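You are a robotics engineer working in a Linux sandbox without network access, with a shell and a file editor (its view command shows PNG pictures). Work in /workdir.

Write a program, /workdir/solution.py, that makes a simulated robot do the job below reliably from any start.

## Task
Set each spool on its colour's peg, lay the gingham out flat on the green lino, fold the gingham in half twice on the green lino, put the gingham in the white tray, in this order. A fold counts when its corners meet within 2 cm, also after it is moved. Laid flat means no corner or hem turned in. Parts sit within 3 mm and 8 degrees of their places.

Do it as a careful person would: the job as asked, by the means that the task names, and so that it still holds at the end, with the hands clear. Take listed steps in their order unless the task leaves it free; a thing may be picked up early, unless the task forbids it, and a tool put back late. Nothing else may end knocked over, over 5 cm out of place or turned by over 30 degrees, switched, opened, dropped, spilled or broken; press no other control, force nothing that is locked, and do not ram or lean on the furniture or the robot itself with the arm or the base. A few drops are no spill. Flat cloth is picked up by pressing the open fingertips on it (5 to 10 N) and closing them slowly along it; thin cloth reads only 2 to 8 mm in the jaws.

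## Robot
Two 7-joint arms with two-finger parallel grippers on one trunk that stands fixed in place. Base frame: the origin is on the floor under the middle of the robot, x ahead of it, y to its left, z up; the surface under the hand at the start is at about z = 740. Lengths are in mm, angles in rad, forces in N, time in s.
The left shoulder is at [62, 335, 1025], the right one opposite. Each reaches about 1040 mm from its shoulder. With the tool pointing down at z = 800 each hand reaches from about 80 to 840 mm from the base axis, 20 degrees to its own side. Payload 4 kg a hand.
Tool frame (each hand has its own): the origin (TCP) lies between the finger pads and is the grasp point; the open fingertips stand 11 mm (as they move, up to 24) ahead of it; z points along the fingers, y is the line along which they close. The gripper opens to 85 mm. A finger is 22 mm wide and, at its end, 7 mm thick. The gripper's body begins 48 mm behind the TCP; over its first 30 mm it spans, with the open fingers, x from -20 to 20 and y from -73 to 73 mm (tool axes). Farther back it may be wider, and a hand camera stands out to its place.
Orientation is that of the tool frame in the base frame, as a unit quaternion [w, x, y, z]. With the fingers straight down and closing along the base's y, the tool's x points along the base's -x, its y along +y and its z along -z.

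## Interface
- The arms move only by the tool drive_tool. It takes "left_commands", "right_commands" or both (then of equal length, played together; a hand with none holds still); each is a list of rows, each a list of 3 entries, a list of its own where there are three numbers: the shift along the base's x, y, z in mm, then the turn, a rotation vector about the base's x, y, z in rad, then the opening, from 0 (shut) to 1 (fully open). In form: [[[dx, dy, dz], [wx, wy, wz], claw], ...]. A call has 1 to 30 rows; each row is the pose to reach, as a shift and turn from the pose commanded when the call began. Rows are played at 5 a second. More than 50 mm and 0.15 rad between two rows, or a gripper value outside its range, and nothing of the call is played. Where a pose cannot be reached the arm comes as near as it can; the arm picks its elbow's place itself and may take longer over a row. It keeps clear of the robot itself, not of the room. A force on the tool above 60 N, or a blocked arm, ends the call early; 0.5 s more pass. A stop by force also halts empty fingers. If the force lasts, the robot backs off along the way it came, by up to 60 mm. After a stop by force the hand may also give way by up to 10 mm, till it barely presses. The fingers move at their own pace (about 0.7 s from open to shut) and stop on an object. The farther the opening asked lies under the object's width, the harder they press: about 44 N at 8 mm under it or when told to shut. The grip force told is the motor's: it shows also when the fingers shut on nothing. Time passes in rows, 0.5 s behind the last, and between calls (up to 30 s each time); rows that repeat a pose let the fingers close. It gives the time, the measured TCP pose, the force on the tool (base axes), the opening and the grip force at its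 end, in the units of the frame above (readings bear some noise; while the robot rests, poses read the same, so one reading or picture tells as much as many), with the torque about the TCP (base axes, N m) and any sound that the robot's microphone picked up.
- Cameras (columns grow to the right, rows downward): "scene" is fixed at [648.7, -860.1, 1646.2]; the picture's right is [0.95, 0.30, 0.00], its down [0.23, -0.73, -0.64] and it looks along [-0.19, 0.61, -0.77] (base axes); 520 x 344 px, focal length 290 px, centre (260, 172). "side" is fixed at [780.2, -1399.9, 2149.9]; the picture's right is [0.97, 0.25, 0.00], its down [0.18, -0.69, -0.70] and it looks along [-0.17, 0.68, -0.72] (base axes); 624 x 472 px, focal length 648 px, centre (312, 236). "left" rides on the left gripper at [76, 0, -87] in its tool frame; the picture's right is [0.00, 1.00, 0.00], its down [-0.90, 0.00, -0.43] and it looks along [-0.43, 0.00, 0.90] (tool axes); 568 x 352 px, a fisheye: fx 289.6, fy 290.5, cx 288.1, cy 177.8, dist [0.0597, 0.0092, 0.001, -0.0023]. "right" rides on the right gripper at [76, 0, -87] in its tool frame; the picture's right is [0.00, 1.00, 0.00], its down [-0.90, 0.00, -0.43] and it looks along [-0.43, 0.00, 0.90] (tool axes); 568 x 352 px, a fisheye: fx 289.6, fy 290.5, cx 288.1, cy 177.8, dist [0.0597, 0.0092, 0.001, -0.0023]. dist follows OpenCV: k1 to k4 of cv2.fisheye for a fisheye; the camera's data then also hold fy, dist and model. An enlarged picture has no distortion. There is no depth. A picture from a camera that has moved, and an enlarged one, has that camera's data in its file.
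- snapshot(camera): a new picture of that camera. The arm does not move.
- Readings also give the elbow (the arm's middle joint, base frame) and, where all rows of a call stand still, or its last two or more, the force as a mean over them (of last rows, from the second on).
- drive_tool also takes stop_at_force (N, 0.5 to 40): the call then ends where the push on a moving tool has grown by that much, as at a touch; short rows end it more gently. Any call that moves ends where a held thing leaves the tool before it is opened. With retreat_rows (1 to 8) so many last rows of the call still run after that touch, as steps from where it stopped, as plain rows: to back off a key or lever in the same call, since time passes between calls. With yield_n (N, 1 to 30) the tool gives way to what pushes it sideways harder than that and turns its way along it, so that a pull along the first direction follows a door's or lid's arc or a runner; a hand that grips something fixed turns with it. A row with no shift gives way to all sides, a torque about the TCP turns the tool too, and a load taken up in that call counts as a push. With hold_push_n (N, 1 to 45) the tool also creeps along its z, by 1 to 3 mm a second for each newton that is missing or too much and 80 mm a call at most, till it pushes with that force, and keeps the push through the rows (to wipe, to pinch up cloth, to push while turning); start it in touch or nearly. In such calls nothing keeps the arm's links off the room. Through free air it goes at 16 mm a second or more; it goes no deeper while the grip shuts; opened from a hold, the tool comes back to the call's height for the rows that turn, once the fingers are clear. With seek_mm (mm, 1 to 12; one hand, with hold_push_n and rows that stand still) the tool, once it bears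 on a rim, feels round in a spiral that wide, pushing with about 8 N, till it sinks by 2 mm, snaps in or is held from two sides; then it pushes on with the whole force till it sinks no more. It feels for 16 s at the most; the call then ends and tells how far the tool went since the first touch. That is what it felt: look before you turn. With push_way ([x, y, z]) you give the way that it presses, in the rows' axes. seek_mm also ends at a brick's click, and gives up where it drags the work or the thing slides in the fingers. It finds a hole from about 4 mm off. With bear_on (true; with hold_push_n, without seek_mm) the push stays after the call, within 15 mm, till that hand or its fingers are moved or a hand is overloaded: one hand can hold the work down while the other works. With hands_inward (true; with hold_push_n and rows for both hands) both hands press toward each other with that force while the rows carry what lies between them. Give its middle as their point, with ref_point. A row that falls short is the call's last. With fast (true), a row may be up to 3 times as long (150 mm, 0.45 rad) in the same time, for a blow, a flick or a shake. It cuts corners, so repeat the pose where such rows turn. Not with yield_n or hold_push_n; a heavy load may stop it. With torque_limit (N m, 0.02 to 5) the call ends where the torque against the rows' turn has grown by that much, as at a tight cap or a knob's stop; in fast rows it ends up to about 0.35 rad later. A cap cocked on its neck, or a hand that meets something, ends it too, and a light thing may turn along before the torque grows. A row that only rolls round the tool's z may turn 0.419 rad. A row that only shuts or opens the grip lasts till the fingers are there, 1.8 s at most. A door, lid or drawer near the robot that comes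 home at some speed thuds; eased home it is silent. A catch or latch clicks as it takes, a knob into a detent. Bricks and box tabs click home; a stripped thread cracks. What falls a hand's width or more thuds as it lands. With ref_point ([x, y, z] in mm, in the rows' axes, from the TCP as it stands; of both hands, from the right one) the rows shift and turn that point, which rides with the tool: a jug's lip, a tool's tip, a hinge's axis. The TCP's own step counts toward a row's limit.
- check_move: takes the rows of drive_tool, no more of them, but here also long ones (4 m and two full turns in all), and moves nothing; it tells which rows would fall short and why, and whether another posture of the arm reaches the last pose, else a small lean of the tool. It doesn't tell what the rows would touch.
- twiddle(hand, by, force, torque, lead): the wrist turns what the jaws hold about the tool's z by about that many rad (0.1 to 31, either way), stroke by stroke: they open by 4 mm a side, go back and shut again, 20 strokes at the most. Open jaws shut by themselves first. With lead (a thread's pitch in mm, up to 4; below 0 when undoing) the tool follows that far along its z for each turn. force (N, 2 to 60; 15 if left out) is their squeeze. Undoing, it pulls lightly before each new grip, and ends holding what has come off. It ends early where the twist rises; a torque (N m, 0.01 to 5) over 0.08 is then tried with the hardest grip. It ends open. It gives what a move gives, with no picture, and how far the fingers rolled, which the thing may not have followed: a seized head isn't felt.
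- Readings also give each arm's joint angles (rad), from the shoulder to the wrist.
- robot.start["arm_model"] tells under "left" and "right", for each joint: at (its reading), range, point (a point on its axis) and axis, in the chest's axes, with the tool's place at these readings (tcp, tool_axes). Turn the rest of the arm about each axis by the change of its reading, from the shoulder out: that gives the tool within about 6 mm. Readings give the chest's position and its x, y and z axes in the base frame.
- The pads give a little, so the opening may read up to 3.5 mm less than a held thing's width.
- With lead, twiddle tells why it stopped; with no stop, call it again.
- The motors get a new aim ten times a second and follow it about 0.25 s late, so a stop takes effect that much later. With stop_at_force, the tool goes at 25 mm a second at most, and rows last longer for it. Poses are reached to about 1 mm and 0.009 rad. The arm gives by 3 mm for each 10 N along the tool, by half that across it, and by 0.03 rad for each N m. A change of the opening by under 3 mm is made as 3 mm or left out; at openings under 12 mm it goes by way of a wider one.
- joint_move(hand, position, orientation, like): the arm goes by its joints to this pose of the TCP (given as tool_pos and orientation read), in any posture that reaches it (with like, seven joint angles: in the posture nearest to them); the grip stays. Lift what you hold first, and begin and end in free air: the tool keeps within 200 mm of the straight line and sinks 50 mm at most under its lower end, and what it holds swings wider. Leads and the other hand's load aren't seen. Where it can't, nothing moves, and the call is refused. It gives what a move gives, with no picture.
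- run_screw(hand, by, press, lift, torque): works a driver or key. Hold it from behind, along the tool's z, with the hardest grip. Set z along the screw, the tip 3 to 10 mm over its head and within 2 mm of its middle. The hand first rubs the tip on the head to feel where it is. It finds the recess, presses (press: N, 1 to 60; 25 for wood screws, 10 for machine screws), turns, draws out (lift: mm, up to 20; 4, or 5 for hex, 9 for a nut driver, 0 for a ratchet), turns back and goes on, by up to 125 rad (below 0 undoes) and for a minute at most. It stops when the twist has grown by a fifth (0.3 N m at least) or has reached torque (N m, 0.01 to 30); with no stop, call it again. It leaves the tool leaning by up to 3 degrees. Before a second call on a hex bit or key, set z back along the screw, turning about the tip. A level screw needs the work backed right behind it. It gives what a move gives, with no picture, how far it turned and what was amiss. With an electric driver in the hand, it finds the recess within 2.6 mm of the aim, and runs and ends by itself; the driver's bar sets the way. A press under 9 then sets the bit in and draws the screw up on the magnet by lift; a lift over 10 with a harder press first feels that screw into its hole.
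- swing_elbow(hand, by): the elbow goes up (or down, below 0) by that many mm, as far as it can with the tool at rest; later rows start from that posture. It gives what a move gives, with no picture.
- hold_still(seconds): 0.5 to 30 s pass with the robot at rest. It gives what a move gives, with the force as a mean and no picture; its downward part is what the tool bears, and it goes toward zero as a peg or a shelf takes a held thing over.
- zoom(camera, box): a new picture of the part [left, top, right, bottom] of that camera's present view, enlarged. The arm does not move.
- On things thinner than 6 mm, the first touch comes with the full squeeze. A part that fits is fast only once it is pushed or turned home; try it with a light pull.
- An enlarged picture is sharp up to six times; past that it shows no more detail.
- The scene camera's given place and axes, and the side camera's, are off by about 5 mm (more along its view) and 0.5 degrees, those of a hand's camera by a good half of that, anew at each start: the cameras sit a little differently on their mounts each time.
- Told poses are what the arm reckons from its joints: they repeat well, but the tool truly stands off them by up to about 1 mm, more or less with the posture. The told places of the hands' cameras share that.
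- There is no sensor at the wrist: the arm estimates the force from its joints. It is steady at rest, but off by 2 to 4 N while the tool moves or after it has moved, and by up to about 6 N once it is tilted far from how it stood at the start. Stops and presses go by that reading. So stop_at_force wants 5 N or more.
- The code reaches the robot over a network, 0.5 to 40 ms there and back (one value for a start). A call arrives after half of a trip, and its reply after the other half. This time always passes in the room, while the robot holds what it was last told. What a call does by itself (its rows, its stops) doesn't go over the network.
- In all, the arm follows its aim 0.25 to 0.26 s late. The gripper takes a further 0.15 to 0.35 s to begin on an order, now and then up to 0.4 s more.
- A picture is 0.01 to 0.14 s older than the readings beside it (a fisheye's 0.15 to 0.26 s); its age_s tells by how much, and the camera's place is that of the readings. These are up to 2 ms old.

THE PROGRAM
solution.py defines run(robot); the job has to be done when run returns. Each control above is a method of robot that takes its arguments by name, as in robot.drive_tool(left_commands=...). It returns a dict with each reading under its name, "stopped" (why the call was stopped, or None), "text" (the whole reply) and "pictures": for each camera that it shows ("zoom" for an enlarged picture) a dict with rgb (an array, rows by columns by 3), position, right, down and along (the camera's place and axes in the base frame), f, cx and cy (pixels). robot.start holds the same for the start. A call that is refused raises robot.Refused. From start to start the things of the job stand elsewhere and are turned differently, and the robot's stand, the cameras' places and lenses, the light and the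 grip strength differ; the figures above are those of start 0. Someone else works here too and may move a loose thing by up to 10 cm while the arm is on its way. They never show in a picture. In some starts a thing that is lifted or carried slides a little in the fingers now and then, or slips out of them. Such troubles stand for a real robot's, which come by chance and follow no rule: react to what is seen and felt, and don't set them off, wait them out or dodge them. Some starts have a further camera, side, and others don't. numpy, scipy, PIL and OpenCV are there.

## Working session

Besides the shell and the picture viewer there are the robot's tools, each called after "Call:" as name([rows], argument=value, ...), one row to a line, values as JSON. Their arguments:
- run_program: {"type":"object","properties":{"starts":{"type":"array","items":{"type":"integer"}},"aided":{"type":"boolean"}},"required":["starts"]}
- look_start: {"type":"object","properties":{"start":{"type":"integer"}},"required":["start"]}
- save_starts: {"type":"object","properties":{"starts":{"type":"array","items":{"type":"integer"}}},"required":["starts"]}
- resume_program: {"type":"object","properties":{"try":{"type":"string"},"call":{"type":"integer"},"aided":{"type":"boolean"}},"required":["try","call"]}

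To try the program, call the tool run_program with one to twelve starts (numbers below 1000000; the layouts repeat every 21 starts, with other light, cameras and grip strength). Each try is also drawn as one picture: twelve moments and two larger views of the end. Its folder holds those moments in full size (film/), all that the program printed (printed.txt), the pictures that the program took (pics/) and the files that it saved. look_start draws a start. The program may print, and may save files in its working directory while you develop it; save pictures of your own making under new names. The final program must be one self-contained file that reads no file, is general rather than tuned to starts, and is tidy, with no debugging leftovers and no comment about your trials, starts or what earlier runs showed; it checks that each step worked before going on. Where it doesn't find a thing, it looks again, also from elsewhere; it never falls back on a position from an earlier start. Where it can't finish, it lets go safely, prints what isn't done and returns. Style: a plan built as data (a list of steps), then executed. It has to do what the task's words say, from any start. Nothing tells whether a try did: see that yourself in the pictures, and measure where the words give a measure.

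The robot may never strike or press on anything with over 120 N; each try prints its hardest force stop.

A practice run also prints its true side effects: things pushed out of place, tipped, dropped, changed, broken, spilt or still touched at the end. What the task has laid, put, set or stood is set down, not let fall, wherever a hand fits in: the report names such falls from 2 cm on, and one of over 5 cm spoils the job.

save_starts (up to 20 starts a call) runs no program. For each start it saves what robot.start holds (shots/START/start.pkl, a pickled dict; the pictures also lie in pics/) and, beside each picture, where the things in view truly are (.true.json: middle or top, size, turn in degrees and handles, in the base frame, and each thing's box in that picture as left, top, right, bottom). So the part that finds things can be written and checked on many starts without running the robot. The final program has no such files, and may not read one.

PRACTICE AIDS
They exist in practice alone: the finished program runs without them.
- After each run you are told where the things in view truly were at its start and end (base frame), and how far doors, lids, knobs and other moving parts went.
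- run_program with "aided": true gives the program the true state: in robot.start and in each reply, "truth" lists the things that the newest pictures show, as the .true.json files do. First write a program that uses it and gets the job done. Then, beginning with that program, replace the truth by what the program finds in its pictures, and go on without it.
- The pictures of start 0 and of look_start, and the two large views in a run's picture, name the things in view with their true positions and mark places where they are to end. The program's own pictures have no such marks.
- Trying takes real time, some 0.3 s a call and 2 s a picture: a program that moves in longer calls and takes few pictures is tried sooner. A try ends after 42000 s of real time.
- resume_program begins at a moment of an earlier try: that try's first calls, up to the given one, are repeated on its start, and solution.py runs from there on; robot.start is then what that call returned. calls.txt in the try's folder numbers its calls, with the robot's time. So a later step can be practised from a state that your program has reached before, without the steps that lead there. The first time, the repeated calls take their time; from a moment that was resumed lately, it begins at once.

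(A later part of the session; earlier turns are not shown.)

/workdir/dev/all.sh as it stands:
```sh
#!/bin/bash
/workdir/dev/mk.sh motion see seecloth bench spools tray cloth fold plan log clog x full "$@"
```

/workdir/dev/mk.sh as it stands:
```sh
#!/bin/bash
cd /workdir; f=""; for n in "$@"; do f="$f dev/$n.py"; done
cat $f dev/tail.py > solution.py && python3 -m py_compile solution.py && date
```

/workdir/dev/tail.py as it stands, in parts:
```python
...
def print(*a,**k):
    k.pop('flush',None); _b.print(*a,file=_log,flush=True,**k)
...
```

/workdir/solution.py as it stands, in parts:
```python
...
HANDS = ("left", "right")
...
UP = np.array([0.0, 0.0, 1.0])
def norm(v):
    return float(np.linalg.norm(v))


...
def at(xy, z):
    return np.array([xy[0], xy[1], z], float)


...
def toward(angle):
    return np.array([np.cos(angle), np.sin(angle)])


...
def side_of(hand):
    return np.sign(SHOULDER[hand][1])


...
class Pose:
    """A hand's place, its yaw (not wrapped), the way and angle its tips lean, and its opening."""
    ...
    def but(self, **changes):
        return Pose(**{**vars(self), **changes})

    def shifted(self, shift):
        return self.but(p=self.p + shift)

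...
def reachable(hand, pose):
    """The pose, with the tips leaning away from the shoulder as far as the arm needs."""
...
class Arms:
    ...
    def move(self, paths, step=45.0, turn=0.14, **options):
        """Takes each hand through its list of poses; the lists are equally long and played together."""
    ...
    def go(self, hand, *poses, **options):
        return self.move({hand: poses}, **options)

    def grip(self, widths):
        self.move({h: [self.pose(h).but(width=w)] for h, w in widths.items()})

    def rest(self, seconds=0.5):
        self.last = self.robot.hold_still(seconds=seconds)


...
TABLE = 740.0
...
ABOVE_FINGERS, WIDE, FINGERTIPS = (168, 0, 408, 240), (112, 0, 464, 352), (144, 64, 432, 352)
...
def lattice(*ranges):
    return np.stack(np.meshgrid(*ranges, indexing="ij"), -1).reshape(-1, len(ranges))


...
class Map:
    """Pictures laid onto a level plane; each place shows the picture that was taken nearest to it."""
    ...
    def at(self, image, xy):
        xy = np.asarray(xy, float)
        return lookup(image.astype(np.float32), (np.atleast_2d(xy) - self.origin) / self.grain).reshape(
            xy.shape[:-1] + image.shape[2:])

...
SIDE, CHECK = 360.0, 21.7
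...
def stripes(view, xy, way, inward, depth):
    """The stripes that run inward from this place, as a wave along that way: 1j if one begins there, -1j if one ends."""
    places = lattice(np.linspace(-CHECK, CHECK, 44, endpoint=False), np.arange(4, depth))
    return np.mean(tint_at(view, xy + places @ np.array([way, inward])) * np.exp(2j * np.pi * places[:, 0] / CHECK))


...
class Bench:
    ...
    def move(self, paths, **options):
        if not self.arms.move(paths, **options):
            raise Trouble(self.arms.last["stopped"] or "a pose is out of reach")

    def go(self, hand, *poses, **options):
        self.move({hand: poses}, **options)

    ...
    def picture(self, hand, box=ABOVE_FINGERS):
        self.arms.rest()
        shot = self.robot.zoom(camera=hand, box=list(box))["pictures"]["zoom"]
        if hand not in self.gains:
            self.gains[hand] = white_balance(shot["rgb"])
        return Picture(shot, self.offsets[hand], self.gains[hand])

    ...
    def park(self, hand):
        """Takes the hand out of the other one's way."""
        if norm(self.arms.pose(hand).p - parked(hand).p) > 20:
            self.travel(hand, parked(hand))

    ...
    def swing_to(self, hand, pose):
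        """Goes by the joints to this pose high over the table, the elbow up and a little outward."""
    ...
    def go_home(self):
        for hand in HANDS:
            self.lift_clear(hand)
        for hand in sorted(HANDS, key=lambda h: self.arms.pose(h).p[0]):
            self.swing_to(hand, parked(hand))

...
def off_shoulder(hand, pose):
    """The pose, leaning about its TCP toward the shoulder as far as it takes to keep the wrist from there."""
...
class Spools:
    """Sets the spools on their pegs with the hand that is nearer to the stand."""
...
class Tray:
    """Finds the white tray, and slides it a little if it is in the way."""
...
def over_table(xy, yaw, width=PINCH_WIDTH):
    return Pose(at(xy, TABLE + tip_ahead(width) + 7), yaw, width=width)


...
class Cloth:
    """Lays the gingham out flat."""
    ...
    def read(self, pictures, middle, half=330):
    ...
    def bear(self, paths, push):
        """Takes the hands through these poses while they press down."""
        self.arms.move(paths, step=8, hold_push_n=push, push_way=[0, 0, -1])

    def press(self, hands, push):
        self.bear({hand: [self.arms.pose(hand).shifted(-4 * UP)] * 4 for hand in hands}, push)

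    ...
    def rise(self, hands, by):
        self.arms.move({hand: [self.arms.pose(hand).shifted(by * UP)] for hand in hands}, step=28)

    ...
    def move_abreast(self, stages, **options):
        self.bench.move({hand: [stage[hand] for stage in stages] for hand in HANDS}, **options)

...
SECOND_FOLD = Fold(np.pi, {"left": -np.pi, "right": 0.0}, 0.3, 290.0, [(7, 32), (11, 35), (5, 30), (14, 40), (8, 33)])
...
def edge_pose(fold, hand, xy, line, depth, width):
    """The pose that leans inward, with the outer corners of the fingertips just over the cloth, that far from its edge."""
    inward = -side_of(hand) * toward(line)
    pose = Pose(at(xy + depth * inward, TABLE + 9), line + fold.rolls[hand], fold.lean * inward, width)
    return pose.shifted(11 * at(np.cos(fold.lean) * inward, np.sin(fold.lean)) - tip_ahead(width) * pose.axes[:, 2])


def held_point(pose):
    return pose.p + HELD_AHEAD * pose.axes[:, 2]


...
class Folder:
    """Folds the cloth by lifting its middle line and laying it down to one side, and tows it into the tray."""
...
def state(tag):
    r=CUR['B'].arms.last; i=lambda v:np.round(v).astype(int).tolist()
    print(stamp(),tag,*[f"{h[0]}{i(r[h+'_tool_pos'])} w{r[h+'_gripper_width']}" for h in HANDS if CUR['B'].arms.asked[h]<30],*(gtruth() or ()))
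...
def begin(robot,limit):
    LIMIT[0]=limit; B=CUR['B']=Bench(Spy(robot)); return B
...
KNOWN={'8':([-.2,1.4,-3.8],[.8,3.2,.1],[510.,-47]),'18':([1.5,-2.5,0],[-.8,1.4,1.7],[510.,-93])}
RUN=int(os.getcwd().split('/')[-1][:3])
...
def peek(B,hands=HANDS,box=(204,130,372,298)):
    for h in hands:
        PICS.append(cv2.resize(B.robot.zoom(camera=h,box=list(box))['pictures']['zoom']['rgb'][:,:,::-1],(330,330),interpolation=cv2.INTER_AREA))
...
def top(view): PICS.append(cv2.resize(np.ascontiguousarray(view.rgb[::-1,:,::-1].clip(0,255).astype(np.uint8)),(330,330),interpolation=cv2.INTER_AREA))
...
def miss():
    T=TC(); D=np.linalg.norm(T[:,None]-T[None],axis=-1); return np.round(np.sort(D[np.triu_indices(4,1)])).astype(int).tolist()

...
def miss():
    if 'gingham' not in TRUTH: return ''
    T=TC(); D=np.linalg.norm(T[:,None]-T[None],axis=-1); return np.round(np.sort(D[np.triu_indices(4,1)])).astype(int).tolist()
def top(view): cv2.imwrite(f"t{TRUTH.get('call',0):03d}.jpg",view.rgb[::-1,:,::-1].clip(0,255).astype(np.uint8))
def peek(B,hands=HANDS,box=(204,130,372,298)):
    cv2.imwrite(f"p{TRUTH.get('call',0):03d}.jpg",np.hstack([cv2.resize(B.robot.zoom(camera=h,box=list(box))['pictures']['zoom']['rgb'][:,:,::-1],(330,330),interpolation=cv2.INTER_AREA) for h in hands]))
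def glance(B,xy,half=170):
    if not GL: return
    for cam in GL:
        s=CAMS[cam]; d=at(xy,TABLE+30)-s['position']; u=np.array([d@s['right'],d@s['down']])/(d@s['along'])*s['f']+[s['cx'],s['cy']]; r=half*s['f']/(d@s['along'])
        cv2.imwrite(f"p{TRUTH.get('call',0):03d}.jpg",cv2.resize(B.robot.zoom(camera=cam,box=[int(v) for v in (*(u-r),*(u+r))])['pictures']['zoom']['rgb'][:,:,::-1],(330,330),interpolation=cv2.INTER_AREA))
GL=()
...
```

```bash
cd /workdir && cat dev/e52.py dev/e46.py dev/x.py dev/clog.py dev/full.py dev/r.sh; grep -n "def stripes" -A14 dev/seecloth.py; cat dev/plan.py
```

```text
def run(robot):
    global GL; GL=('side',)
    B=begin(robot,3000); l,r,p=KNOWN[os.getcwd().split('start')[-1]]; B.offsets={'left':np.array(l),'right':np.array(r)}
    A=B.arms; A.rest(); S=Spools(B); T=Tray(B); C=Cloth(B,S,T); F=Folder(C,T); f=SECOND_FOLD; f0=f._replace(lean=0.)
    P=dict(s=85,w=44,push=6,pull=20,rise=22,lap=10,w2=44,dy=0,stop=0); P.update(VAR.get(RUN,{})); print(P)
    O,Q=np.array([320.,-52]),np.array([510.,-52.+P['dy']]); X=toward(0); Y=toward(np.pi/2); box=(184,100,392,308); h='right'
    B.go_home(); ends={'left':O,'right':Q}
    over={k:edge_pose(f,k,ends[k],np.pi,0,85).shifted(50*UP) for k in HANDS}
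    for hand in reversed(HANDS): B.swing_to(hand, reachable(hand, over[hand].shifted(at(45 * side_of(hand) * -X, 130))))
    mid=edge_pose(f,'left',O,np.pi,P['s'],P['w']); C.gather({'left':mid},P['push'])
    A.go('left',A.pose('left').shifted([-P['pull'],0,P['rise']-28]),step=10); state('pulled')
    B.go(h,edge_pose(f0,h,Q,np.pi,-10,85).shifted(55*UP)); v=Map([B.picture(h,FINGERTIPS)],TABLE+2,Q,60,.5); top(v); glance(B,(O+Q)/2,150)
    xs=np.arange(-30,30,.5); w=v.at(v.warmth>.11,Q+lattice(xs,[-27,-24,24,27])).reshape(len(xs),-1).mean(1); hem=Q+xs[np.flatnonzero(w>.7).max()]*X; print('hem',hem)
    if P['stop']: return
    pose=edge_pose(f0,h,hem,np.pi,P['lap']-22,P['w2']); B.go(h,pose.shifted(20*UP),pose); C.press([h],6); peek(B,[h],box)
    C.bear({h:[A.pose(h).but(width=0)]},6); C.rise([h],12); state('pinched'); peek(B,[h],box)
    A.go('left',mid.but(width=0).shifted([-P['lap'],0,14])); A.grip({'left':34}); C.rise(['left'],30); peek(B,[h],box)
    C.gather({'left':edge_pose(f,'left',O,np.pi,7,32)},10); peek(B,[h],box)
    left,right=(held_point(A.pose(k)) for k in HANDS); gap=norm(left-right)+2; mid=(left+right)[:2]/2; print('gap',gap)
    def stage(xy,z):
        o={}
        for k in HANDS:
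            out=side_of(k)*-X; place=at(xy+gap/2*out,TABLE+z)
            pose=reachable(k,Pose(place+12*UP,np.pi+f.rolls[k],-.3*out*(k=='left'),0)); o[k]=pose.shifted(place-held_point(pose))
        return o
    x=335+gap/2; end=np.array([x,-190.])
    C.move_abreast([stage(mid,60),stage(mid,120),stage(mid,203),stage(end+290*Y,203)],step=30); A.rest(1.); state(f'hang {miss()}'); peek(B,[h],box)
    C.move_abreast([stage(end+b*Y,z) for b,z in ((290,178),(180,145),(45,38),(15,19))],step=25); state(f'laid {miss()}'); peek(B,[h],box)
    A.grip({k:34 for k in HANDS}); C.press(HANDS,3); C.bear({k:[A.pose(k).shifted([0,-20,0])] for k in HANDS},3)
    A.move({k:[A.pose(k).shifted([0,-8,z]) for z in (25,60)] for k in HANDS},step=20); state(f'FOLD {miss()}')
    B.park('left'); top(Map([B.look('right',(420,-100),330,box=WIDE)],TABLE+5,(420,-100),140,.5))
VAR={}
def run(robot):
    global GL; GL=('side',)
    B=begin(robot,3000); l,r,p=KNOWN[os.getcwd().split('start')[-1]]; B.offsets={'left':np.array(l),'right':np.array(r)}
    B.arms.rest(); B.survey(); S=Spools(B); B.park('right'); S.find_stand()
    T=Tray(B); C=Cloth(B,S,T); F=Folder(C,T); C.make_room()
    if RUN in FROM_FLAT:
        C.sheet=Sheet(C.find()[0]); state(f'flat {C.sheet.sides}'); F.fold_once()
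    else:
        C.sheet=Sheet(C.inspect(np.array([420.,-47]))[0]); state(f'strip {C.sheet.sides}')
    F.fold_twice(); F.put_away()
FROM_FLAT=()
import os
def TC(): return np.array(TRUTH['gingham']['own_corners'],float)
KNOWN={'8':([-.2,1.4,-3.8],[.8,3.2,.1],[510.,-47]),'18':([1.5,-2.5,0],[-.8,1.4,1.7],[510.,-93])}
RUN=int(os.getcwd().split('/')[-1][:3])
def start(robot):
    B=begin(robot,2000); l,r,p=KNOWN[os.getcwd().split('start')[-1].split('_')[0]]; B.offsets={'left':np.array(l),'right':np.array(r)}
    C=Cloth(B); C.place=np.array(p); C.far_end=780; return B,C,B.arms
PICS=[]
def peek(B,hands=HANDS,box=(204,130,372,298)):
    for h in hands:
        PICS.append(cv2.resize(B.robot.zoom(camera=h,box=list(box))['pictures']['zoom']['rgb'][:,:,::-1],(330,330),interpolation=cv2.INTER_AREA))
def wide(B,xy,half=230,cam='side'):
    s=B.robot.start['pictures'].get(cam) or SIDECAM
    d=np.array(xy,float)-s['position']; u=np.array([d@s['right'],d@s['down']])/(d@s['along'])*s['f']+[s['cx'],s['cy']]; r=half*s['f']/(d@s['along'])
    PICS.append(cv2.resize(B.robot.zoom(camera=cam,box=[int(v) for v in (*(u-r),*(u+r))])['pictures']['zoom']['rgb'][:,:,::-1],(330,330),interpolation=cv2.INTER_AREA))
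def top(view): PICS.append(cv2.resize(np.ascontiguousarray(view.rgb[::-1,:,::-1].clip(0,255).astype(np.uint8)),(330,330),interpolation=cv2.INTER_AREA))
def dump(cols=5):
    P=PICS+[np.zeros_like(PICS[0])]*(-len(PICS)%cols)
    cv2.imwrite('peek.jpg',np.vstack([np.hstack(P[i:i+cols]) for i in range(0,len(P),cols)]))
def miss():
    T=TC(); D=np.linalg.norm(T[:,None]-T[None],axis=-1); return np.round(np.sort(D[np.triu_indices(4,1)])).astype(int).tolist()

def gtruth():
    g=TRUTH.get('gingham')
    return (np.round(g['own_corners']).astype(int).tolist(),g['lies_open']) if g else None
SHOWN=[0]; CUR={}
def show(view,outline,corners,tag=''):
    im=np.ascontiguousarray(view.rgb[:,:,::-1].clip(0,255).astype(np.uint8)); px=lambda p:tuple(np.round((np.array(p[:2])-view.origin)/view.grain).astype(int).tolist())
    cv2.polylines(im,[np.round((outline-view.origin)/view.grain).astype(np.int32)],True,(255,0,0),1)
    g=gtruth()
    for t in g[0] if g else []: cv2.circle(im,px(t),6,(255,0,255),2)
    im=np.ascontiguousarray(im[::-1])
    for c in corners:
        if c.quality>0.04:
            x,y=px(c.xy-24*unit(c.hems[0].along+c.hems[1].along)); cv2.putText(im,'%d'%(100*c.quality),(x-12,len(im)-y+6),0,0.75,(0,255,255),2)
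    SHOWN[0]+=1; big=len(im)>280
    cv2.imwrite(f"{'v' if big else 'c'}{TRUTH.get('call',0):03d}.jpg",im)
    print(stamp(),'see' if big else ' close',[(np.round(c.xy).astype(int).tolist(),round(float(c.quality),2))+((round(min(norm(c.xy-t[:2]) for t in g[0])),) if g else ()) for c in corners[:4 if big else 1] if c.quality>0.04],g[1] if g and big else '')
def state(tag):
    r=CUR['B'].arms.last; i=lambda v:np.round(v).astype(int).tolist()
    print(stamp(),tag,*[f"{h[0]}{i(r[h+'_tool_pos'])} w{r[h+'_gripper_width']}" for h in HANDS if CUR['B'].arms.asked[h]<30],*(gtruth() or ()))
FINE=[0]
def ENOUGH(): return FINE[0]>=0
def begin(robot,limit):
    LIMIT[0]=limit; B=CUR['B']=Bench(Spy(robot)); return B

SKIP=(); LIM=1000
def dev_plan(robot,plan):
    B=CUR['B']=plan[0].act.__self__; B.robot=B.arms.robot=Spy(robot); LIMIT[0]=LIM
    if 1 in SKIP: plan[1]=plan[1]._replace(act=plan[1].act.__self__.find_stand)
    return [s for i,s in enumerate(plan) if i==1 or i not in SKIP]
def miss():
    if 'gingham' not in TRUTH: return ''
    T=TC(); D=np.linalg.norm(T[:,None]-T[None],axis=-1); return np.round(np.sort(D[np.triu_indices(4,1)])).astype(int).tolist()
def top(view): cv2.imwrite(f"t{TRUTH.get('call',0):03d}.jpg",view.rgb[::-1,:,::-1].clip(0,255).astype(np.uint8))
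def peek(B,hands=HANDS,box=(204,130,372,298)):
    cv2.imwrite(f"p{TRUTH.get('call',0):03d}.jpg",np.hstack([cv2.resize(B.robot.zoom(camera=h,box=list(box))['pictures']['zoom']['rgb'][:,:,::-1],(330,330),interpolation=cv2.INTER_AREA) for h in hands]))
def glance(B,xy,half=170):
    if not GL: return
    for cam in GL:
        s=CAMS[cam]; d=at(xy,TABLE+30)-s['position']; u=np.array([d@s['right'],d@s['down']])/(d@s['along'])*s['f']+[s['cx'],s['cy']]; r=half*s['f']/(d@s['along'])
        cv2.imwrite(f"p{TRUTH.get('call',0):03d}.jpg",cv2.resize(B.robot.zoom(camera=cam,box=[int(v) for v in (*(u-r),*(u+r))])['pictures']['zoom']['rgb'][:,:,::-1],(330,330),interpolation=cv2.INTER_AREA))
GL=()
CAMS={'side':dict(position=np.array([780.2,-1399.9,2149.9]),right=np.array([.97,.25,0]),down=np.array([.18,-.69,-.70]),along=np.array([-.17,.68,-.72]),f=648,cx=312,cy=236)}
#!/bin/bash
# short logs and pictures of runs
cd /workdir; date; F=""
for r in "$@"; do echo "-- $r"; grep -E "strip|hem|pinched|hang|FOLD|TRAY|Trouble|could|Error|NOT OK" runs/${r}_start*/log.txt | cut -c1-190 | head -14
F="$F $(ls runs/${r}_start*/[vpt][0-9]*.jpg | awk -F/ '{print substr($3,2) " " $0}' | sort | cut -d' ' -f2 | head -${M:-12})"; done
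python3 - $F <<'P'
import cv2,numpy as np,sys
import os; T=[]; S=int(os.environ.get("S",240))
for f in sys.argv[1:]:
    i=cv2.imread(f)
    if '/v' in f: i=i[170:-170,170:-170]
    for k in range(round(i.shape[1]/i.shape[0])): T.append(cv2.resize(i[:,k*i.shape[0]:(k+1)*i.shape[0]],(S,S),interpolation=cv2.INTER_AREA))
import os; n=int(os.environ.get("N",8)); T+=[T[0]*0]*(-len(T)%n); cv2.imwrite('view/m.png',np.vstack([np.hstack(T[i:i+n]) for i in range(0,len(T),n)]))
P
62:def stripes(view, xy, way, inward, depth):
63-    """The stripes that run inward from this place, as a wave along that way: 1j if one begins there, -1j if one ends."""
64-    places = lattice(np.linspace(-CHECK, CHECK, 44, endpoint=False), np.arange(4, depth))
65-    return np.mean(tint_at(view, xy + places @ np.array([way, inward])) * np.exp(2j * np.pi * places[:, 0] / CHECK))
66-
67-
68-def find_corners(view, outline):
69-    """The outline's tips, those most like a true corner first."""
70-    points = evenly(outline)
71-    ahead, behind = (np.roll(points, k, 0) - points for k in (-22, 22))
72-    angle = np.arctan2(ahead[:, 0] * behind[:, 1] - ahead[:, 1] * behind[:, 0], np.sum(ahead * behind, 1)) % (2 * np.pi)
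73-    sharpest = np.min([np.roll(angle, k) for k in range(-22, 23)], 0)
74-    corners = []
75-    for i in np.flatnonzero((angle <= sharpest) & (angle < 2.4)):
76-        def edges(first, last):


# ---------------------------------------------------------------- the plan

Step = collections.namedtuple("Step", "name act let_go steps_back")
MOST_SETBACKS = 8


def make_plan(bench):
    spools, tray = Spools(bench), Tray(bench)
    cloth = Cloth(bench, spools, tray)
    folder = Folder(cloth, tray)
    return [
        Step("look the table over", bench.get_ready, bench.go_home, 0),
        Step("set each spool on its peg", spools.set_all, spools.recover, 0),
        Step("make room on the lino", cloth.make_room, cloth.let_go, 0),
        Step("lay the gingham out flat", cloth.lay_flat, cloth.let_go, 0),
        Step("fold the gingham in half", folder.fold_once, cloth.let_go, 1),
        Step("fold it in half again", folder.fold_twice, cloth.let_go, 2),
        Step("put the gingham in the tray", folder.put_away, cloth.let_go, 3),
        Step("see that the spools are still on their pegs", spools.set_all, spools.recover, 0),
        Step("take the hands clear", bench.go_home, bench.go_home, 0),
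    ]


def run(robot):
    plan, done, setbacks = make_plan(Bench(robot)), 0, 0
    plan = dev_plan(robot, plan)  # dev
    while done < len(plan):
        step = plan[done]
        try:
            print(stamp(), "==", step.name)  # dev
            step.act()
            done += 1
        except Exception as trouble:
            print(_tb.format_exc()[-500:]) if not isinstance(trouble, Trouble) else 0  # dev
            print(f"could not {step.name}: {trouble}")
            with contextlib.suppress(Trouble, robot.Refused):
                step.let_go()
            done, setbacks = done - step.steps_back, setbacks + 1
            if setbacks > MOST_SETBACKS:
                print("not done:", "; ".join(left.name for left in plan[done:]))
                return
    print("the job is done")
```

```bash
cd /workdir && cat > dev/e53.py <<'E'
def run(robot):
    global GL; GL=('side',)
    B=begin(robot,3000); l,r,p=KNOWN[os.getcwd().split('start')[-1]]; B.offsets={'left':np.array(l),'right':np.array(r)}
    A=B.arms; A.rest(); S=Spools(B); T=Tray(B); C=Cloth(B,S,T); F=Folder(C,T); f=SECOND_FOLD; f0=f._replace(lean=0.)
    P=dict(s=22,w=44,push=6,pull=30,rise=30,lean=.7,lap=9,w2=44,wo=32,stop=0,dy=0); P.update(VAR.get(RUN,{})); print(P)
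    O,Q=np.array([320.,-52]),np.array([510.,-52.]); X=toward(0); Y=toward(np.pi/2); box=(184,100,392,308); h='right'
    B.go_home(); ends={'left':O,'right':Q}
    over={k:edge_pose(f,k,ends[k],np.pi,0,85).shifted(50*UP) for k in HANDS}
    for hand in reversed(HANDS): B.swing_to(hand, reachable(hand, over[hand].shifted(at(45 * side_of(hand) * -X, 130))))
    look=edge_pose(f0,h,Q,np.pi,-10,85).shifted(50*UP); B.move({'left':[over['left']],h:[look]})
    def hem_at(xy,depth):
        v=Map([B.picture(h,FINGERTIPS)],TABLE+2,xy,60,.5); top(v)
        xs=np.arange(-30,30,.5); w=v.at(v.warmth>.11,xy+lattice(xs,[-27,-24,24,27])).reshape(len(xs),-1).mean(1); hem=xy+xs[np.flatnonzero(w>.7).max()]*X
        return hem,stripes(v,hem,Y,-X,depth)
    hem,z=hem_at(Q,26); wave=1j*np.sign(z.imag); off=np.angle(z/wave)/(2*np.pi)*CHECK; Q=hem+off*Y; print('hem T',Q,off,abs(z))
    v=Map([B.picture('left',FINGERTIPS)],TABLE+2,O,60,.5); off=np.angle(stripes(v,O,Y,X,26)/wave)/(2*np.pi)*CHECK; O=O+off*Y; print('hem O',O)
    B.go(h,edge_pose(f,h,Q+90*X,np.pi,0,85).shifted(70*UP))
    mid=over_table(Q-P['s']*X+P['dy']*Y,0.,P['w']); B.go('left',mid.shifted(30*UP),mid); C.press(['left'],P['push'])
    C.bear({'left':[A.pose('left').but(width=0)]},P['push']); C.rise(['left'],12); state('pinched')
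    def tips(xy,z,lean):
        q=Pose((0,0,0),0.,lean*X,0); return q.shifted(at(xy,TABLE+z)-held_point(q))
    B.go('left',tips(mid.p[:2]-P['pull']*X,12+P['rise'],P['lean']),step=12); state('pinched pulled')
    B.go(h,look); hem,z=hem_at(Q,11); off=np.angle(z/wave)/(2*np.pi)*CHECK; hem=hem+off*Y; print('hem B',hem,off,abs(z)); glance(B,(O+Q)/2,150)
    if P['stop']: return
    pose=edge_pose(f0,h,hem,np.pi,P['lap']-22,P['w2']); B.go(h,pose.shifted(20*UP),pose); C.press([h],6); peek(B,[h],box)
    C.bear({h:[A.pose(h).but(width=0)]},6); C.rise([h],12); state('pinched'); peek(B,[h],box)
    A.go('left',tips(hem-(P['s']+P['lap']+2)*X,28,P['lean']),step=12); A.grip({'left':34}); peek(B,[h],box)
    A.go('left',A.pose('left').shifted([-35,0,30]),over['left'].but(width=34))
    pose=edge_pose(f,'left',O,np.pi,7,P['wo']); B.go('left',pose.shifted(15*UP),pose); C.press(['left'],10); C.bear({'left':[A.pose('left').but(width=0)]},10); C.rise(['left'],12); state('pinched O')
    left,right=(held_point(A.pose(k)) for k in HANDS); gap=norm((left-right)[:2])+P.get('taut',2); mid=(left+right)[:2]/2; print('gap',gap)
    def stage(xy,z):
        o={}
        for k in HANDS:
            out=side_of(k)*-X; place=at(xy+gap/2*out,TABLE+z)
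            pose=reachable(k,Pose(place+12*UP,np.pi+f.rolls[k],-.3*out*(k=='left'),0)); o[k]=pose.shifted(place-held_point(pose))
        return o
    x=335+gap/2; end=np.array([x,-190.])
    C.move_abreast([stage(mid,60),stage(mid,120),stage(mid,203),stage(end+290*Y,203)],step=30); A.rest(1.); state(f'hang {miss()}'); peek(B,[h],box)
    C.move_abreast([stage(end+b*Y,z) for b,z in ((290,178),(180,145),(45,38),(15,19))],step=25); state(f'hang laid {miss()}'); peek(B,[h],box)
    A.grip({k:34 for k in HANDS}); C.press(HANDS,3); C.bear({k:[A.pose(k).shifted([0,-20,0])] for k in HANDS},3)
    A.move({k:[A.pose(k).shifted([0,-8,z]) for z in (25,60)] for k in HANDS},step=20); state(f'FOLD {miss()}')
    B.park('left'); top(Map([B.look('right',(420,-100),330,box=WIDE)],TABLE+5,(420,-100),140,.5))
VAR={123:dict(s=50,pull=24,rise=24,lean=.55)}
E
dev/all.sh e53 && python3 -c "import ast;ast.parse(open('solution.py').read())" && cat dev/tail.py dev/log.py | head -50
```

```text
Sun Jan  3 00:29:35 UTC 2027

import builtins as _b, traceback as _tb
_log=open('log.txt','w')
def print(*a,**k):
    k.pop('flush',None); _b.print(*a,file=_log,flush=True,**k)
_run=run
def run(robot):
    try: _run(robot)
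    except SystemExit: print('ABORT')
    except Exception: print(_tb.format_exc()); _b.print('EXC')

import time, pickle
np.set_printoptions(precision=1,suppress=True,linewidth=170)
TRUTH={}; LIMIT=[1e9]
class Spy:
    def __init__(self,robot): self.r=robot; self.start=robot.start; self.Refused=robot.Refused; self.n=0; self.keep(robot.start)
    def keep(self,r):
        for t in r.get('truth') or []: TRUTH[t['name']]=t
        if 'clock' in r: TRUTH['clock']=r['clock']
        for h in HANDS:
            if h+'_elbow' in r and r[h+'_elbow'][2]<960: print(stamp(),'ELBOW',h,r[h+'_elbow'])
        return r
    def __getattr__(self,k):
        f=getattr(self.r,k)
        def g(**kw):
            if TRUTH.get('clock',0)>LIMIT[0]: raise SystemExit
            self.n+=1; TRUTH['call']=self.n; return self.keep(f(**kw))
        return g
def stamp(): return f"[{TRUTH.get('call',0)} t{TRUTH.get('clock',0):.0f}]"
def note(S,spool,grasp,room):
    T=[(norm(np.array(t['centre'][:2])-spool.xy),n,t) for n,t in TRUTH.items() if 'spool' in n]
    tr=''
    if T: _,n,t=min(T); tr=f"{n[:5]} T{t['tilt']} z{t['centre'][2]} err{spool.xy-t['centre'][:2]}"
    print(stamp(),'spool',spool.xy,None if spool.axis is None else round(np.degrees(heading(spool.axis))),tr,grasp.use,'yaw',round(grasp.pose.yaw,2),'lean',grasp.lean,'w',grasp.width,'room',round(room,1))
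_move=Arms.move
def _m(self,paths,**kw):
    ok=_move(self,paths,**kw)
    if not ok and not ('stop_at_force' in kw and self.last['stopped'] and 'as much as' in self.last['stopped']):
        print(stamp(),'  NOT OK',{h:(np.round(p[-1].p),round(p[-1].yaw,2),np.round(p[-1].lean,2),np.round(self.pose(h).p),round(self.pose(h).yaw,2),self.last[h+'_joint angles']) for h,p in paths.items()},str(self.last['stopped'])[:160],[l[:200] for l in self.last['text'].split('\n') if not l.startswith(('left_','right_','chest','clock')) and 'joints allow' not in l][:2])
    return ok
Arms.move=_m
```

Call:
resume_program(try="106_start8", call=164, aided=true)

```text
start 8: the program ran to its end; ended at 407 s after 47 calls; force stops 0; side effects: none; picture: runs/122_start8/film.png
truly, at the start (base frame, mm): red linen spool middle [493.0, 207.0, 769.0], turned -90.0 degrees; green linen spool middle [641.0, 231.0, 769.0], turned -14.0 degrees; blue linen spool middle [373.0, 207.0, 769.0], turned -90.0 degrees; yellow linen spool middle [433.0, 207.0, 769.0], turned -90.0 degrees; black linen spool middle [553.0, 207.0, 769.0], turned -90.0 degrees; gingham middle [778.0, 235.0, 759.0], its own corners [[781.0, 200.0, 742.0], [794.0, 108.0, 756.0], [798.0, 100.0, 763.0], [672.0, 289.0, 741.0]], 27% lying open; green lino top [590.0, -85.0, 740.0], turned -90.0 degrees; fabric tray top [476.0, -430.0, 744.0], turned -73.0 degrees; thread stand middle [493.0, 295.0, 772.0], turned -90.0 degrees; thread board middle [493.0, 255.0, 744.0], turned -90.0 degrees; white tray middle [476.0, -430.0, 755.0], turned -73.0 degrees; yellow painting t-shirt middle [766.0, -410.0, 775.0], its own corners (two of the hem, then the upper outer ends) [[847.0, -415.0, 742.0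], [771.0, -433.0, 741.0], [750.0, -312.0, 741.0], [827.0, -483.0, 743.0]], the middle of its top edge [674.0, -357.0, 742.0], 17% lying open
truly, at the end (base frame, mm): red linen spool middle [493.0, 207.0, 769.0], turned -90.0 degrees; green linen spool middle [672.0, 236.0, 754.0], turned -90.0 degrees; blue linen spool middle [373.0, 207.0, 769.0], turned -90.0 degrees; yellow linen spool middle [433.0, 207.0, 769.0], turned -90.0 degrees; black linen spool middle [553.0, 207.0, 769.0], turned -90.0 degrees; gingham middle [490.0, -103.0, 753.0], its own corners [[627.0, -109.0, 741.0], [564.0, -45.0, 741.0], [572.0, -112.0, 741.0], [583.0, -114.0, 745.0]], 24% lying open; green lino top [590.0, -85.0, 740.0], turned -90.0 degrees; fabric tray top [476.0, -430.0, 744.0], turned -73.0 degrees; thread stand middle [493.0, 295.0, 772.0], turned -90.0 degrees; white tray middle [476.0, -430.0, 755.0], turned -73.0 degrees; thread board middle [493.0, 255.0, 744.0], turned -90.0 degrees
```

```bash
cd /workdir && S=300 N=5 M=12 dev/r.sh 122
```

```text
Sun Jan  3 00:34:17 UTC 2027
-- 122
hem T [515.  -52.5] -0.486019377677112 0.16026036084289963
hem O [320.  -51.6]
[15 t360] pinched l[493, -53, 774] w2.4 [[525, 112, 742], [524, -213, 741], [529, -213, 742], [526, 101, 748]] 0.48
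[16 t361] pinched pulled l[456, -53, 792] w2.4 [[525, 112, 741], [523, -214, 741], [530, -204, 742], [526, 94, 749]] 0.48
hem B [508.  -45.3] 7.17505731692532 0.09169403122067218
[25 t375] pinched l[456, -53, 791] w2.4 r[509, -45, 776] w3.2 [[545, 88, 741], [531, -203, 741], [548, -154, 741], [544, 58, 749]] 0.45
[34 t384]   NOT OK {'left': (array([330., -53., 778.]), 0.0, array([ 0.3, -0. ]), array([330., -52., 774.]), 0.01, [0.754, 0.792, -0.557, 1.923, 1.134, 0.733, 1.03])} stopped in row 1 (left 
[34 t384] pinched O l[330, -52, 774] w0.0 r[509, -45, 775] w3.2 [[553, 86, 742], [534, -202, 741], [551, -153, 741], [550, 55, 750]] 0.45
[36 t388] hang [36, 45, 46, 70, 73, 85] l[331, 100, 954] w0.0 r[512, 100, 955] w3.2 [[601, 83, 818], [529, 83, 772], [531, 81, 817], [560, 85, 838]] 0.13
[38 t392] hang laid [11, 46, 55, 64, 70, 89] l[332, -175, 770] w0.0 r[514, -174, 771] w3.2 [[624, -88, 741], [559, -27, 741], [569, -90, 741], [579, -94, 745]] 0.23
[43 t397] FOLD [12, 44, 55, 67, 72, 90] [[627, -109, 741], [564, -45, 741], [572, -112, 741], [583, -114, 745]] 0.24
```

View /workdir/view/m.png

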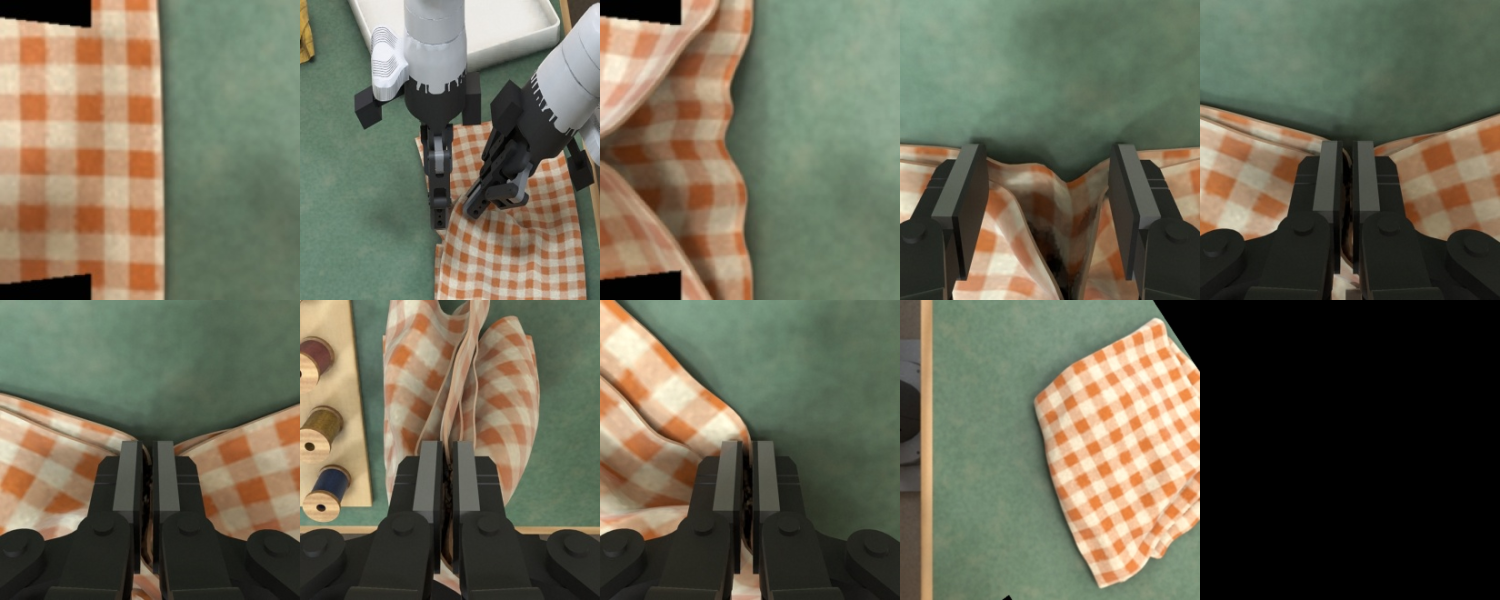

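```bash
cd /workdir && grep "NOT OK" runs/122_start8/log.txt | cut -c1-700; grep -E "FOLD|laid" runs/106_start8/log.txt | head -4 | cut -c1-220; grep -E "pulled|pinched|hang|FOLD" runs/121_start8/log.txt | cut -c1-200
```

```text
[34 t384]   NOT OK {'left': (array([330., -53., 778.]), 0.0, array([ 0.3, -0. ]), array([330., -52., 774.]), 0.01, [0.754, 0.792, -0.557, 1.923, 1.134, 0.733, 1.03])} stopped in row 1 (left hand): the held thing left the tool; the commanded pose is now the measured one ['stopped in row 1 (left hand): the held thing left the tool; the commanded pose is now the measured one']
[46 t317] laid [5, 9, 352, 355, 358, 361] l[355, 121, 772] w2.8 r[355, -215, 771] w2.4 [[526, 128, 742], [525, -230, 741], [529, -233, 742], [527, 122, 748]] 0.49
[55 t327] FOLD deeper [3.  4.7] broader [-5.   8.7] flaw 6.3 miss [5, 9, 352, 354, 359, 361] [[506, 129, 742], [507, -230, 741], [511, -232, 742], [508, 122, 748]] 0.5
[66 t346] laid [14, 45, 57, 226, 241, 252] l[418, 108, 769] w2.8 [[508, 132, 741], [513, -120, 741], [493, 101, 786], [510, 121, 749]] 0.32
[74 t355] FOLD deeper [  4.9 116.8] broader [56.7 -3.1] flaw 36.7 miss [7, 12, 15, 241, 252, 255] l[417, 137, 828] w23.6 [[509, 145, 742], [512, -107, 741], [505, 148, 747], [511, 134, 746]] 0.32
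[9 t352] pinched l[409, -52, 792] w2.0 [[496, 130, 741], [499, -217, 741], [502, -216, 742], [493, 90, 747]] 0.44
[10 t353] pulled l[389, -52, 786] w2.0 [[496, 130, 741], [499, -217, 741], [505, -204, 743], [492, 80, 744]] 0.46
[19 t365] pinched l[389, -52, 786] w2.0 r[506, -52, 775] w2.8 [[501, 123, 741], [516, -199, 741], [520, -185, 743], [495, 73, 748]] 0.45
[28 t378] pinched l[330, -53, 790] w3.2 r[506, -52, 776] w2.8 [[495, 125, 741], [505, -200, 741], [509, -189, 742], [491, 75, 747]] 0.44
[31 t383] hang [29, 32, 35, 39, 47, 50] l[332, 100, 954] w3.2 r[510, 100, 954] w2.8 [[495, 104, 751], [510, 86, 782], [486, 75, 769], [476, 121, 771]] 0.09
[38 t392] FOLD [17, 17, 23, 32, 32, 34] [[499, -15, 741], [508, -48, 741], [491, -46, 741], [488, -25, 750]] 0.27
```

```bash
cd /workdir && cat > dev/e54.py <<'E'
def run(robot):
    global GL; GL=('side',)
    B=begin(robot,3000); l,r,p=KNOWN[os.getcwd().split('start')[-1]]; B.offsets={'left':np.array(l),'right':np.array(r)}
    A=B.arms; A.rest(); S=Spools(B); T=Tray(B); C=Cloth(B,S,T); F=Folder(C,T); f=SECOND_FOLD; f0=f._replace(lean=0.)
    P=dict(two=0,al=.785,wo=44,lo=.5,do=4,wq=44,dq=11,drag=390,first='left',taut=0); P.update(VAR.get(RUN,{})); print(P)
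    O,Q=np.array([320.,-51.6]),np.array([511.,-52.5]); X=toward(0); Y=toward(np.pi/2); box=(184,100,392,308); h='right'
    B.go_home(); ends={'left':O,'right':Q}; hands=HANDS if P['two'] else ['left']
    over={k:edge_pose(f,k,ends[k],np.pi,0,85).shifted(50*UP) for k in HANDS}
    for hand in reversed(hands): B.swing_to(hand, reachable(hand, over[hand].shifted(at(45 * side_of(hand) * -X, 130))))
    poses={'left':edge_pose(f._replace(lean=P['lo']),'left',O,np.pi,P['do'],P['wo']),'right':edge_pose(f0,h,Q,np.pi,P['dq'],P['wq'])}
    for k in hands:
        B.go(k,poses[k].shifted(30*UP),poses[k]); C.press([k],8); C.bear({k:[A.pose(k).but(width=0)]},8); C.rise([k],14); state('pinched '+k); peek(B,[k],box)
    o=held_point(A.pose('left')); gap=norm((held_point(A.pose(h))-o)[:2])+P['taut']; al=P['al']; print('gap',gap)
    def stage(xy,z,a,th=0):
        out={}; drop=gap*np.sin(a); th=max(th,np.arccos(np.clip((z-19)/max(drop,1e-3),-1,1)))
        places={'left':at(xy,TABLE+z),'right':at(xy,TABLE+z)+[gap*np.cos(a),drop*np.sin(th),-drop*np.cos(th)]}
        leans={'left':max(P['lo']-a,-.3*(not P['two'])),'right':-min(a,.35)}
        for k in hands:
            pose=reachable(k,Pose(places[k]+12*UP,np.pi+f.rolls[k],leans[k]*X,0)); out[k]=off_shoulder(k,pose.shifted(places[k]-held_point(pose)))
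        return out
    go=lambda st,**kw: B.move({k:[s[k] for s in st] for k in hands},**kw)
    H=185*np.cos(al)+178*np.sin(al); end=np.array([335+95*np.sin(al)/.707,-190.]); D=P['drag']
    go([stage(o[:2],60,al*.2),stage(o[:2]+[20,0],130,al*.6),stage(o[:2]+[50,0],200,al),stage(np.array([end[0],o[1]]),H+25,al),stage(end+D*Y,H+25,al)],step=30); A.rest(1.); state(f'hang {miss()}'); glance(B,end+D*Y+[30,0],260); peek(B,['left'],(84,0,492,408))
    go([stage(end+b*Y,z,al,th) for b,z,th in ((D,H,0),(.62*D,.8*H,.5),(.37*D,.5*H,.7),(45,38,1),(15,19,1))],step=25); state(f'hang laid {miss()}'); glance(B,end+[30,100],200)
    A.grip({k:34 for k in hands}); A.move({k:[A.pose(k).shifted([0,-8,z]) for z in (25,60)] for k in hands},step=20); state(f'FOLD {miss()}')
    B.park('left'); top(Map([B.look('right',(430,-70),380,box=WIDE)],TABLE+5,(430,-70),180,.5))
VAR={124:dict(two=1),125:dict(two=1,al=.35,drag=340)}
E
dev/all.sh e54 && python3 -c "import ast;ast.parse(open('solution.py').read())"
```

```text
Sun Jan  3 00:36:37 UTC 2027
```

Call:
resume_program(try="106_start8", call=164, aided=true)

```text
start 8: the program ran to its end; ended at 357 s after 13 calls; force stops 0; side effects: none; picture: runs/123_start8/film.png
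truly, at the start (base frame, mm): red linen spool middle [493.0, 207.0, 769.0], turned -90.0 degrees; green linen spool middle [641.0, 231.0, 769.0], turned -14.0 degrees; blue linen spool middle [373.0, 207.0, 769.0], turned -90.0 degrees; yellow linen spool middle [433.0, 207.0, 769.0], turned -90.0 degrees; black linen spool middle [553.0, 207.0, 769.0], turned -90.0 degrees; gingham middle [778.0, 235.0, 759.0], its own corners [[781.0, 200.0, 742.0], [794.0, 108.0, 756.0], [798.0, 100.0, 763.0], [672.0, 289.0, 741.0]], 27% lying open; green lino top [590.0, -85.0, 740.0], turned -90.0 degrees; fabric tray top [476.0, -430.0, 744.0], turned -73.0 degrees; thread stand middle [493.0, 295.0, 772.0], turned -90.0 degrees; thread board middle [493.0, 255.0, 744.0], turned -90.0 degrees; white tray middle [476.0, -430.0, 755.0], turned -73.0 degrees; yellow painting t-shirt middle [766.0, -410.0, 775.0], its own corners (two of the hem, then the upper outer ends) [[847.0, -415.0, 742.0], [771.0, -433.0, 741.0], [750.0, -312.0, 741.0], [827.0, -483.0, 743.0]], the middle of its top edge [674.0, -357.0, 742.0], 17% lying open
truly, at the end (base frame, mm): red linen spool middle [493.0, 207.0, 769.0], turned -90.0 degrees; green linen spool middle [672.0, 236.0, 754.0], turned -90.0 degrees; blue linen spool middle [373.0, 207.0, 769.0], turned -90.0 degrees; yellow linen spool middle [433.0, 207.0, 769.0], turned -90.0 degrees; black linen spool middle [553.0, 207.0, 769.0], turned -90.0 degrees; gingham middle [422.0, -52.0, 742.0], its own corners [[506.0, 129.0, 742.0], [507.0, -230.0, 741.0], [511.0, -232.0, 742.0], [508.0, 122.0, 748.0]], 50% lying open; green lino top [590.0, -85.0, 740.0], turned -90.0 degrees; fabric tray top [476.0, -430.0, 744.0], turned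 -73.0 degrees; thread stand middle [493.0, 295.0, 772.0], turned -90.0 degrees; thread board middle [493.0, 255.0, 744.0], turned -90.0 degrees; white tray middle [476.0, -430.0, 755.0], turned -73.0 degrees; wing nut middle [627.0, -620.0, 751.0], turned -10.0 degrees; black collar middle [595.0, -665.0, 746.0], turned -90.0 degrees
EXC
```

Call:
resume_program(try="106_start8", call=164, aided=true)

```text
start 8: the program ran to its end; ended at 371 s after 19 calls; force stops 0; side effects: cover fabric is still touched; picture: runs/124_start8/film.png
truly, at the start (base frame, mm): red linen spool middle [493.0, 207.0, 769.0], turned -90.0 degrees; green linen spool middle [641.0, 231.0, 769.0], turned -14.0 degrees; blue linen spool middle [373.0, 207.0, 769.0], turned -90.0 degrees; yellow linen spool middle [433.0, 207.0, 769.0], turned -90.0 degrees; black linen spool middle [553.0, 207.0, 769.0], turned -90.0 degrees; gingham middle [778.0, 235.0, 759.0], its own corners [[781.0, 200.0, 742.0], [794.0, 108.0, 756.0], [798.0, 100.0, 763.0], [672.0, 289.0, 741.0]], 27% lying open; green lino top [590.0, -85.0, 740.0], turned -90.0 degrees; fabric tray top [476.0, -430.0, 744.0], turned -73.0 degrees; thread stand middle [493.0, 295.0, 772.0], turned -90.0 degrees; thread board middle [493.0, 255.0, 744.0], turned -90.0 degrees; white tray middle [476.0, -430.0, 755.0], turned -73.0 degrees; yellow painting t-shirt middle [766.0, -410.0, 775.0], its own corners (two of the hem, then the upper outer ends) [[847.0, -415.0, 742.0], [771.0, -433.0, 741.0], [750.0, -312.0, 741.0], [827.0, -483.0, 743.0]], the middle of its top edge [674.0, -357.0, 742.0], 17% lying open
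truly, at the end (base frame, mm): red linen spool middle [493.0, 207.0, 769.0], turned -90.0 degrees; green linen spool middle [672.0, 236.0, 754.0], turned -90.0 degrees; blue linen spool middle [373.0, 207.0, 769.0], turned -90.0 degrees; yellow linen spool middle [433.0, 207.0, 769.0], turned -90.0 degrees; black linen spool middle [553.0, 207.0, 769.0], turned -90.0 degrees; gingham middle [531.0, 167.0, 800.0], its own corners [[625.0, 186.0, 750.0], [631.0, 191.0, 754.0], [622.0, 185.0, 758.0], [587.0, 184.0, 749.0]], 15% lying open; green lino top [590.0, -85.0, 740.0], turned -90.0 degrees; fabric tray top [476.0, -430.0, 744.0], turned -73.0 degrees; thread board middle [493.0, 255.0, 744.0], turned -90.0 degrees; thread stand middle [493.0, 295.0, 772.0], turned -90.0 degrees; binding leaflet middle [982.0, 150.0, 873.0], turned -90.0 degrees
EXC
```

```bash
cd /workdir && S=300 N=6 M=12 dev/r.sh 123 124
```

```text
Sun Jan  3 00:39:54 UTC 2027
-- 123
[8 t351]   NOT OK {'left': (array([324., -53., 780.]), -0.01, array([ 0.5, -0. ]), array([324., -51., 776.]), -0.01, [0.84, 0.852, -0.642, 2.014, 1.457, 0.948, 0.628])} stopped in row 1 (lef
[8 t351] pinched left l[324, -51, 776] w0.4 [[506, 129, 742], [507, -230, 741], [511, -232, 742], [508, 122, 748]] 0.5
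[11 t357] hang [5, 9, 352, 354, 359, 361] l[433, 200, 1033] w0.4 [[506, 129, 742], [507, -230, 741], [511, -232, 742], [508, 122, 748]] 0.5
    go([stage(o[:2],60,al*.2),stage(o[:2]+[20,0],130,al*.6),stage(o[:2]+[50,0],200,al),stage(np.array([end[0],o[1]]),H+25,al),stage(end+D*Y,H+25,al)],step=30); A.rest(1.); state(f'hang {miss
-- 124
[9 t354]   NOT OK {'left': (array([323., -51., 780.]), -0.0, array([0.5, 0. ]), array([323., -52., 776.]), -0.0, [0.845, 0.85, -0.637, 2.012, 1.45, 0.948, 0.627])} stopped in row 1 (left han
[9 t354] pinched left l[323, -52, 776] w0.4 [[506, 129, 742], [507, -230, 741], [511, -232, 742], [508, 122, 748]] 0.5
[14 t363] pinched right l[323, -52, 777] w0.4 r[489, -52, 776] w3.6 [[525, 110, 742], [529, -209, 741], [533, -211, 742], [526, 102, 748]] 0.47
[17 t370] hang [9, 9, 12, 36, 38, 45] l[430, 200, 1034] w0.4 r[544, 195, 921] w3.6 [[625, 186, 750], [631, 191, 754], [622, 185, 758], [587, 184, 749]] 0.15
    go([stage(o[:2],60,al*.2),stage(o[:2]+[20,0],130,al*.6),stage(o[:2]+[50,0],200,al),stage(np.array([end[0],o[1]]),H+25,al),stage(end+D*Y,H+25,al)],step=30); A.rest(1.); state(f'hang {miss
```

```bash
cd /workdir && tail -2 runs/123_start8/log.txt | cut -c1-200; sed -i 's/(84,0,492,408)/(112,0,464,352)/; s/wo=44,lo=.5,do=4/wo=44,lo=.45,do=13/; s/^VAR=.*/VAR={126:dict(two=1),127:dict(two=1,al=.35,drag=340)}/' dev/e54.py && dev/all.sh e54
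```

```text
Refused: 408 is not a number from 0 to 352

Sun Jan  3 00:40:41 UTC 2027
```

Call:
resume_program(try="106_start8", call=164, aided=true)

```text
start 8: the program ran to its end; ended at 374 s after 21 calls; force stops 0; side effects: none; picture: runs/125_start8/film.png
truly, at the start (base frame, mm): red linen spool middle [493.0, 207.0, 769.0], turned -90.0 degrees; green linen spool middle [641.0, 231.0, 769.0], turned -14.0 degrees; blue linen spool middle [373.0, 207.0, 769.0], turned -90.0 degrees; yellow linen spool middle [433.0, 207.0, 769.0], turned -90.0 degrees; black linen spool middle [553.0, 207.0, 769.0], turned -90.0 degrees; gingham middle [778.0, 235.0, 759.0], its own corners [[781.0, 200.0, 742.0], [794.0, 108.0, 756.0], [798.0, 100.0, 763.0], [672.0, 289.0, 741.0]], 27% lying open; green lino top [590.0, -85.0, 740.0], turned -90.0 degrees; fabric tray top [476.0, -430.0, 744.0], turned -73.0 degrees; thread stand middle [493.0, 295.0, 772.0], turned -90.0 degrees; thread board middle [493.0, 255.0, 744.0], turned -90.0 degrees; white tray middle [476.0, -430.0, 755.0], turned -73.0 degrees; yellow painting t-shirt middle [766.0, -410.0, 775.0], its own corners (two of the hem, then the upper outer ends) [[847.0, -415.0, 742.0], [771.0, -433.0, 741.0], [750.0, -312.0, 741.0], [827.0, -483.0, 743.0]], the middle of its top edge [674.0, -357.0, 742.0], 17% lying open
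truly, at the end (base frame, mm): red linen spool middle [493.0, 207.0, 769.0], turned -90.0 degrees; green linen spool middle [672.0, 236.0, 754.0], turned -90.0 degrees; blue linen spool middle [373.0, 207.0, 769.0], turned -90.0 degrees; yellow linen spool middle [433.0, 207.0, 769.0], turned -90.0 degrees; black linen spool middle [553.0, 207.0, 769.0], turned -90.0 degrees; gingham middle [441.0, -74.0, 745.0], its own corners [[450.0, 53.0, 741.0], [445.0, 48.0, 741.0], [445.0, 18.0, 741.0], [472.0, 46.0, 745.0]], 26% lying open; green lino top [590.0, -85.0, 740.0], turned -90.0 degrees; fabric tray top [476.0, -430.0, 744.0], turned -73.0 degrees; thread stand middle [493.0, 295.0, 772.0], turned -90.0 degrees; thread board middle [493.0, 255.0, 744.0], turned -90.0 degrees; white tray middle [476.0, -430.0, 755.0], turned -73.0 degrees
```

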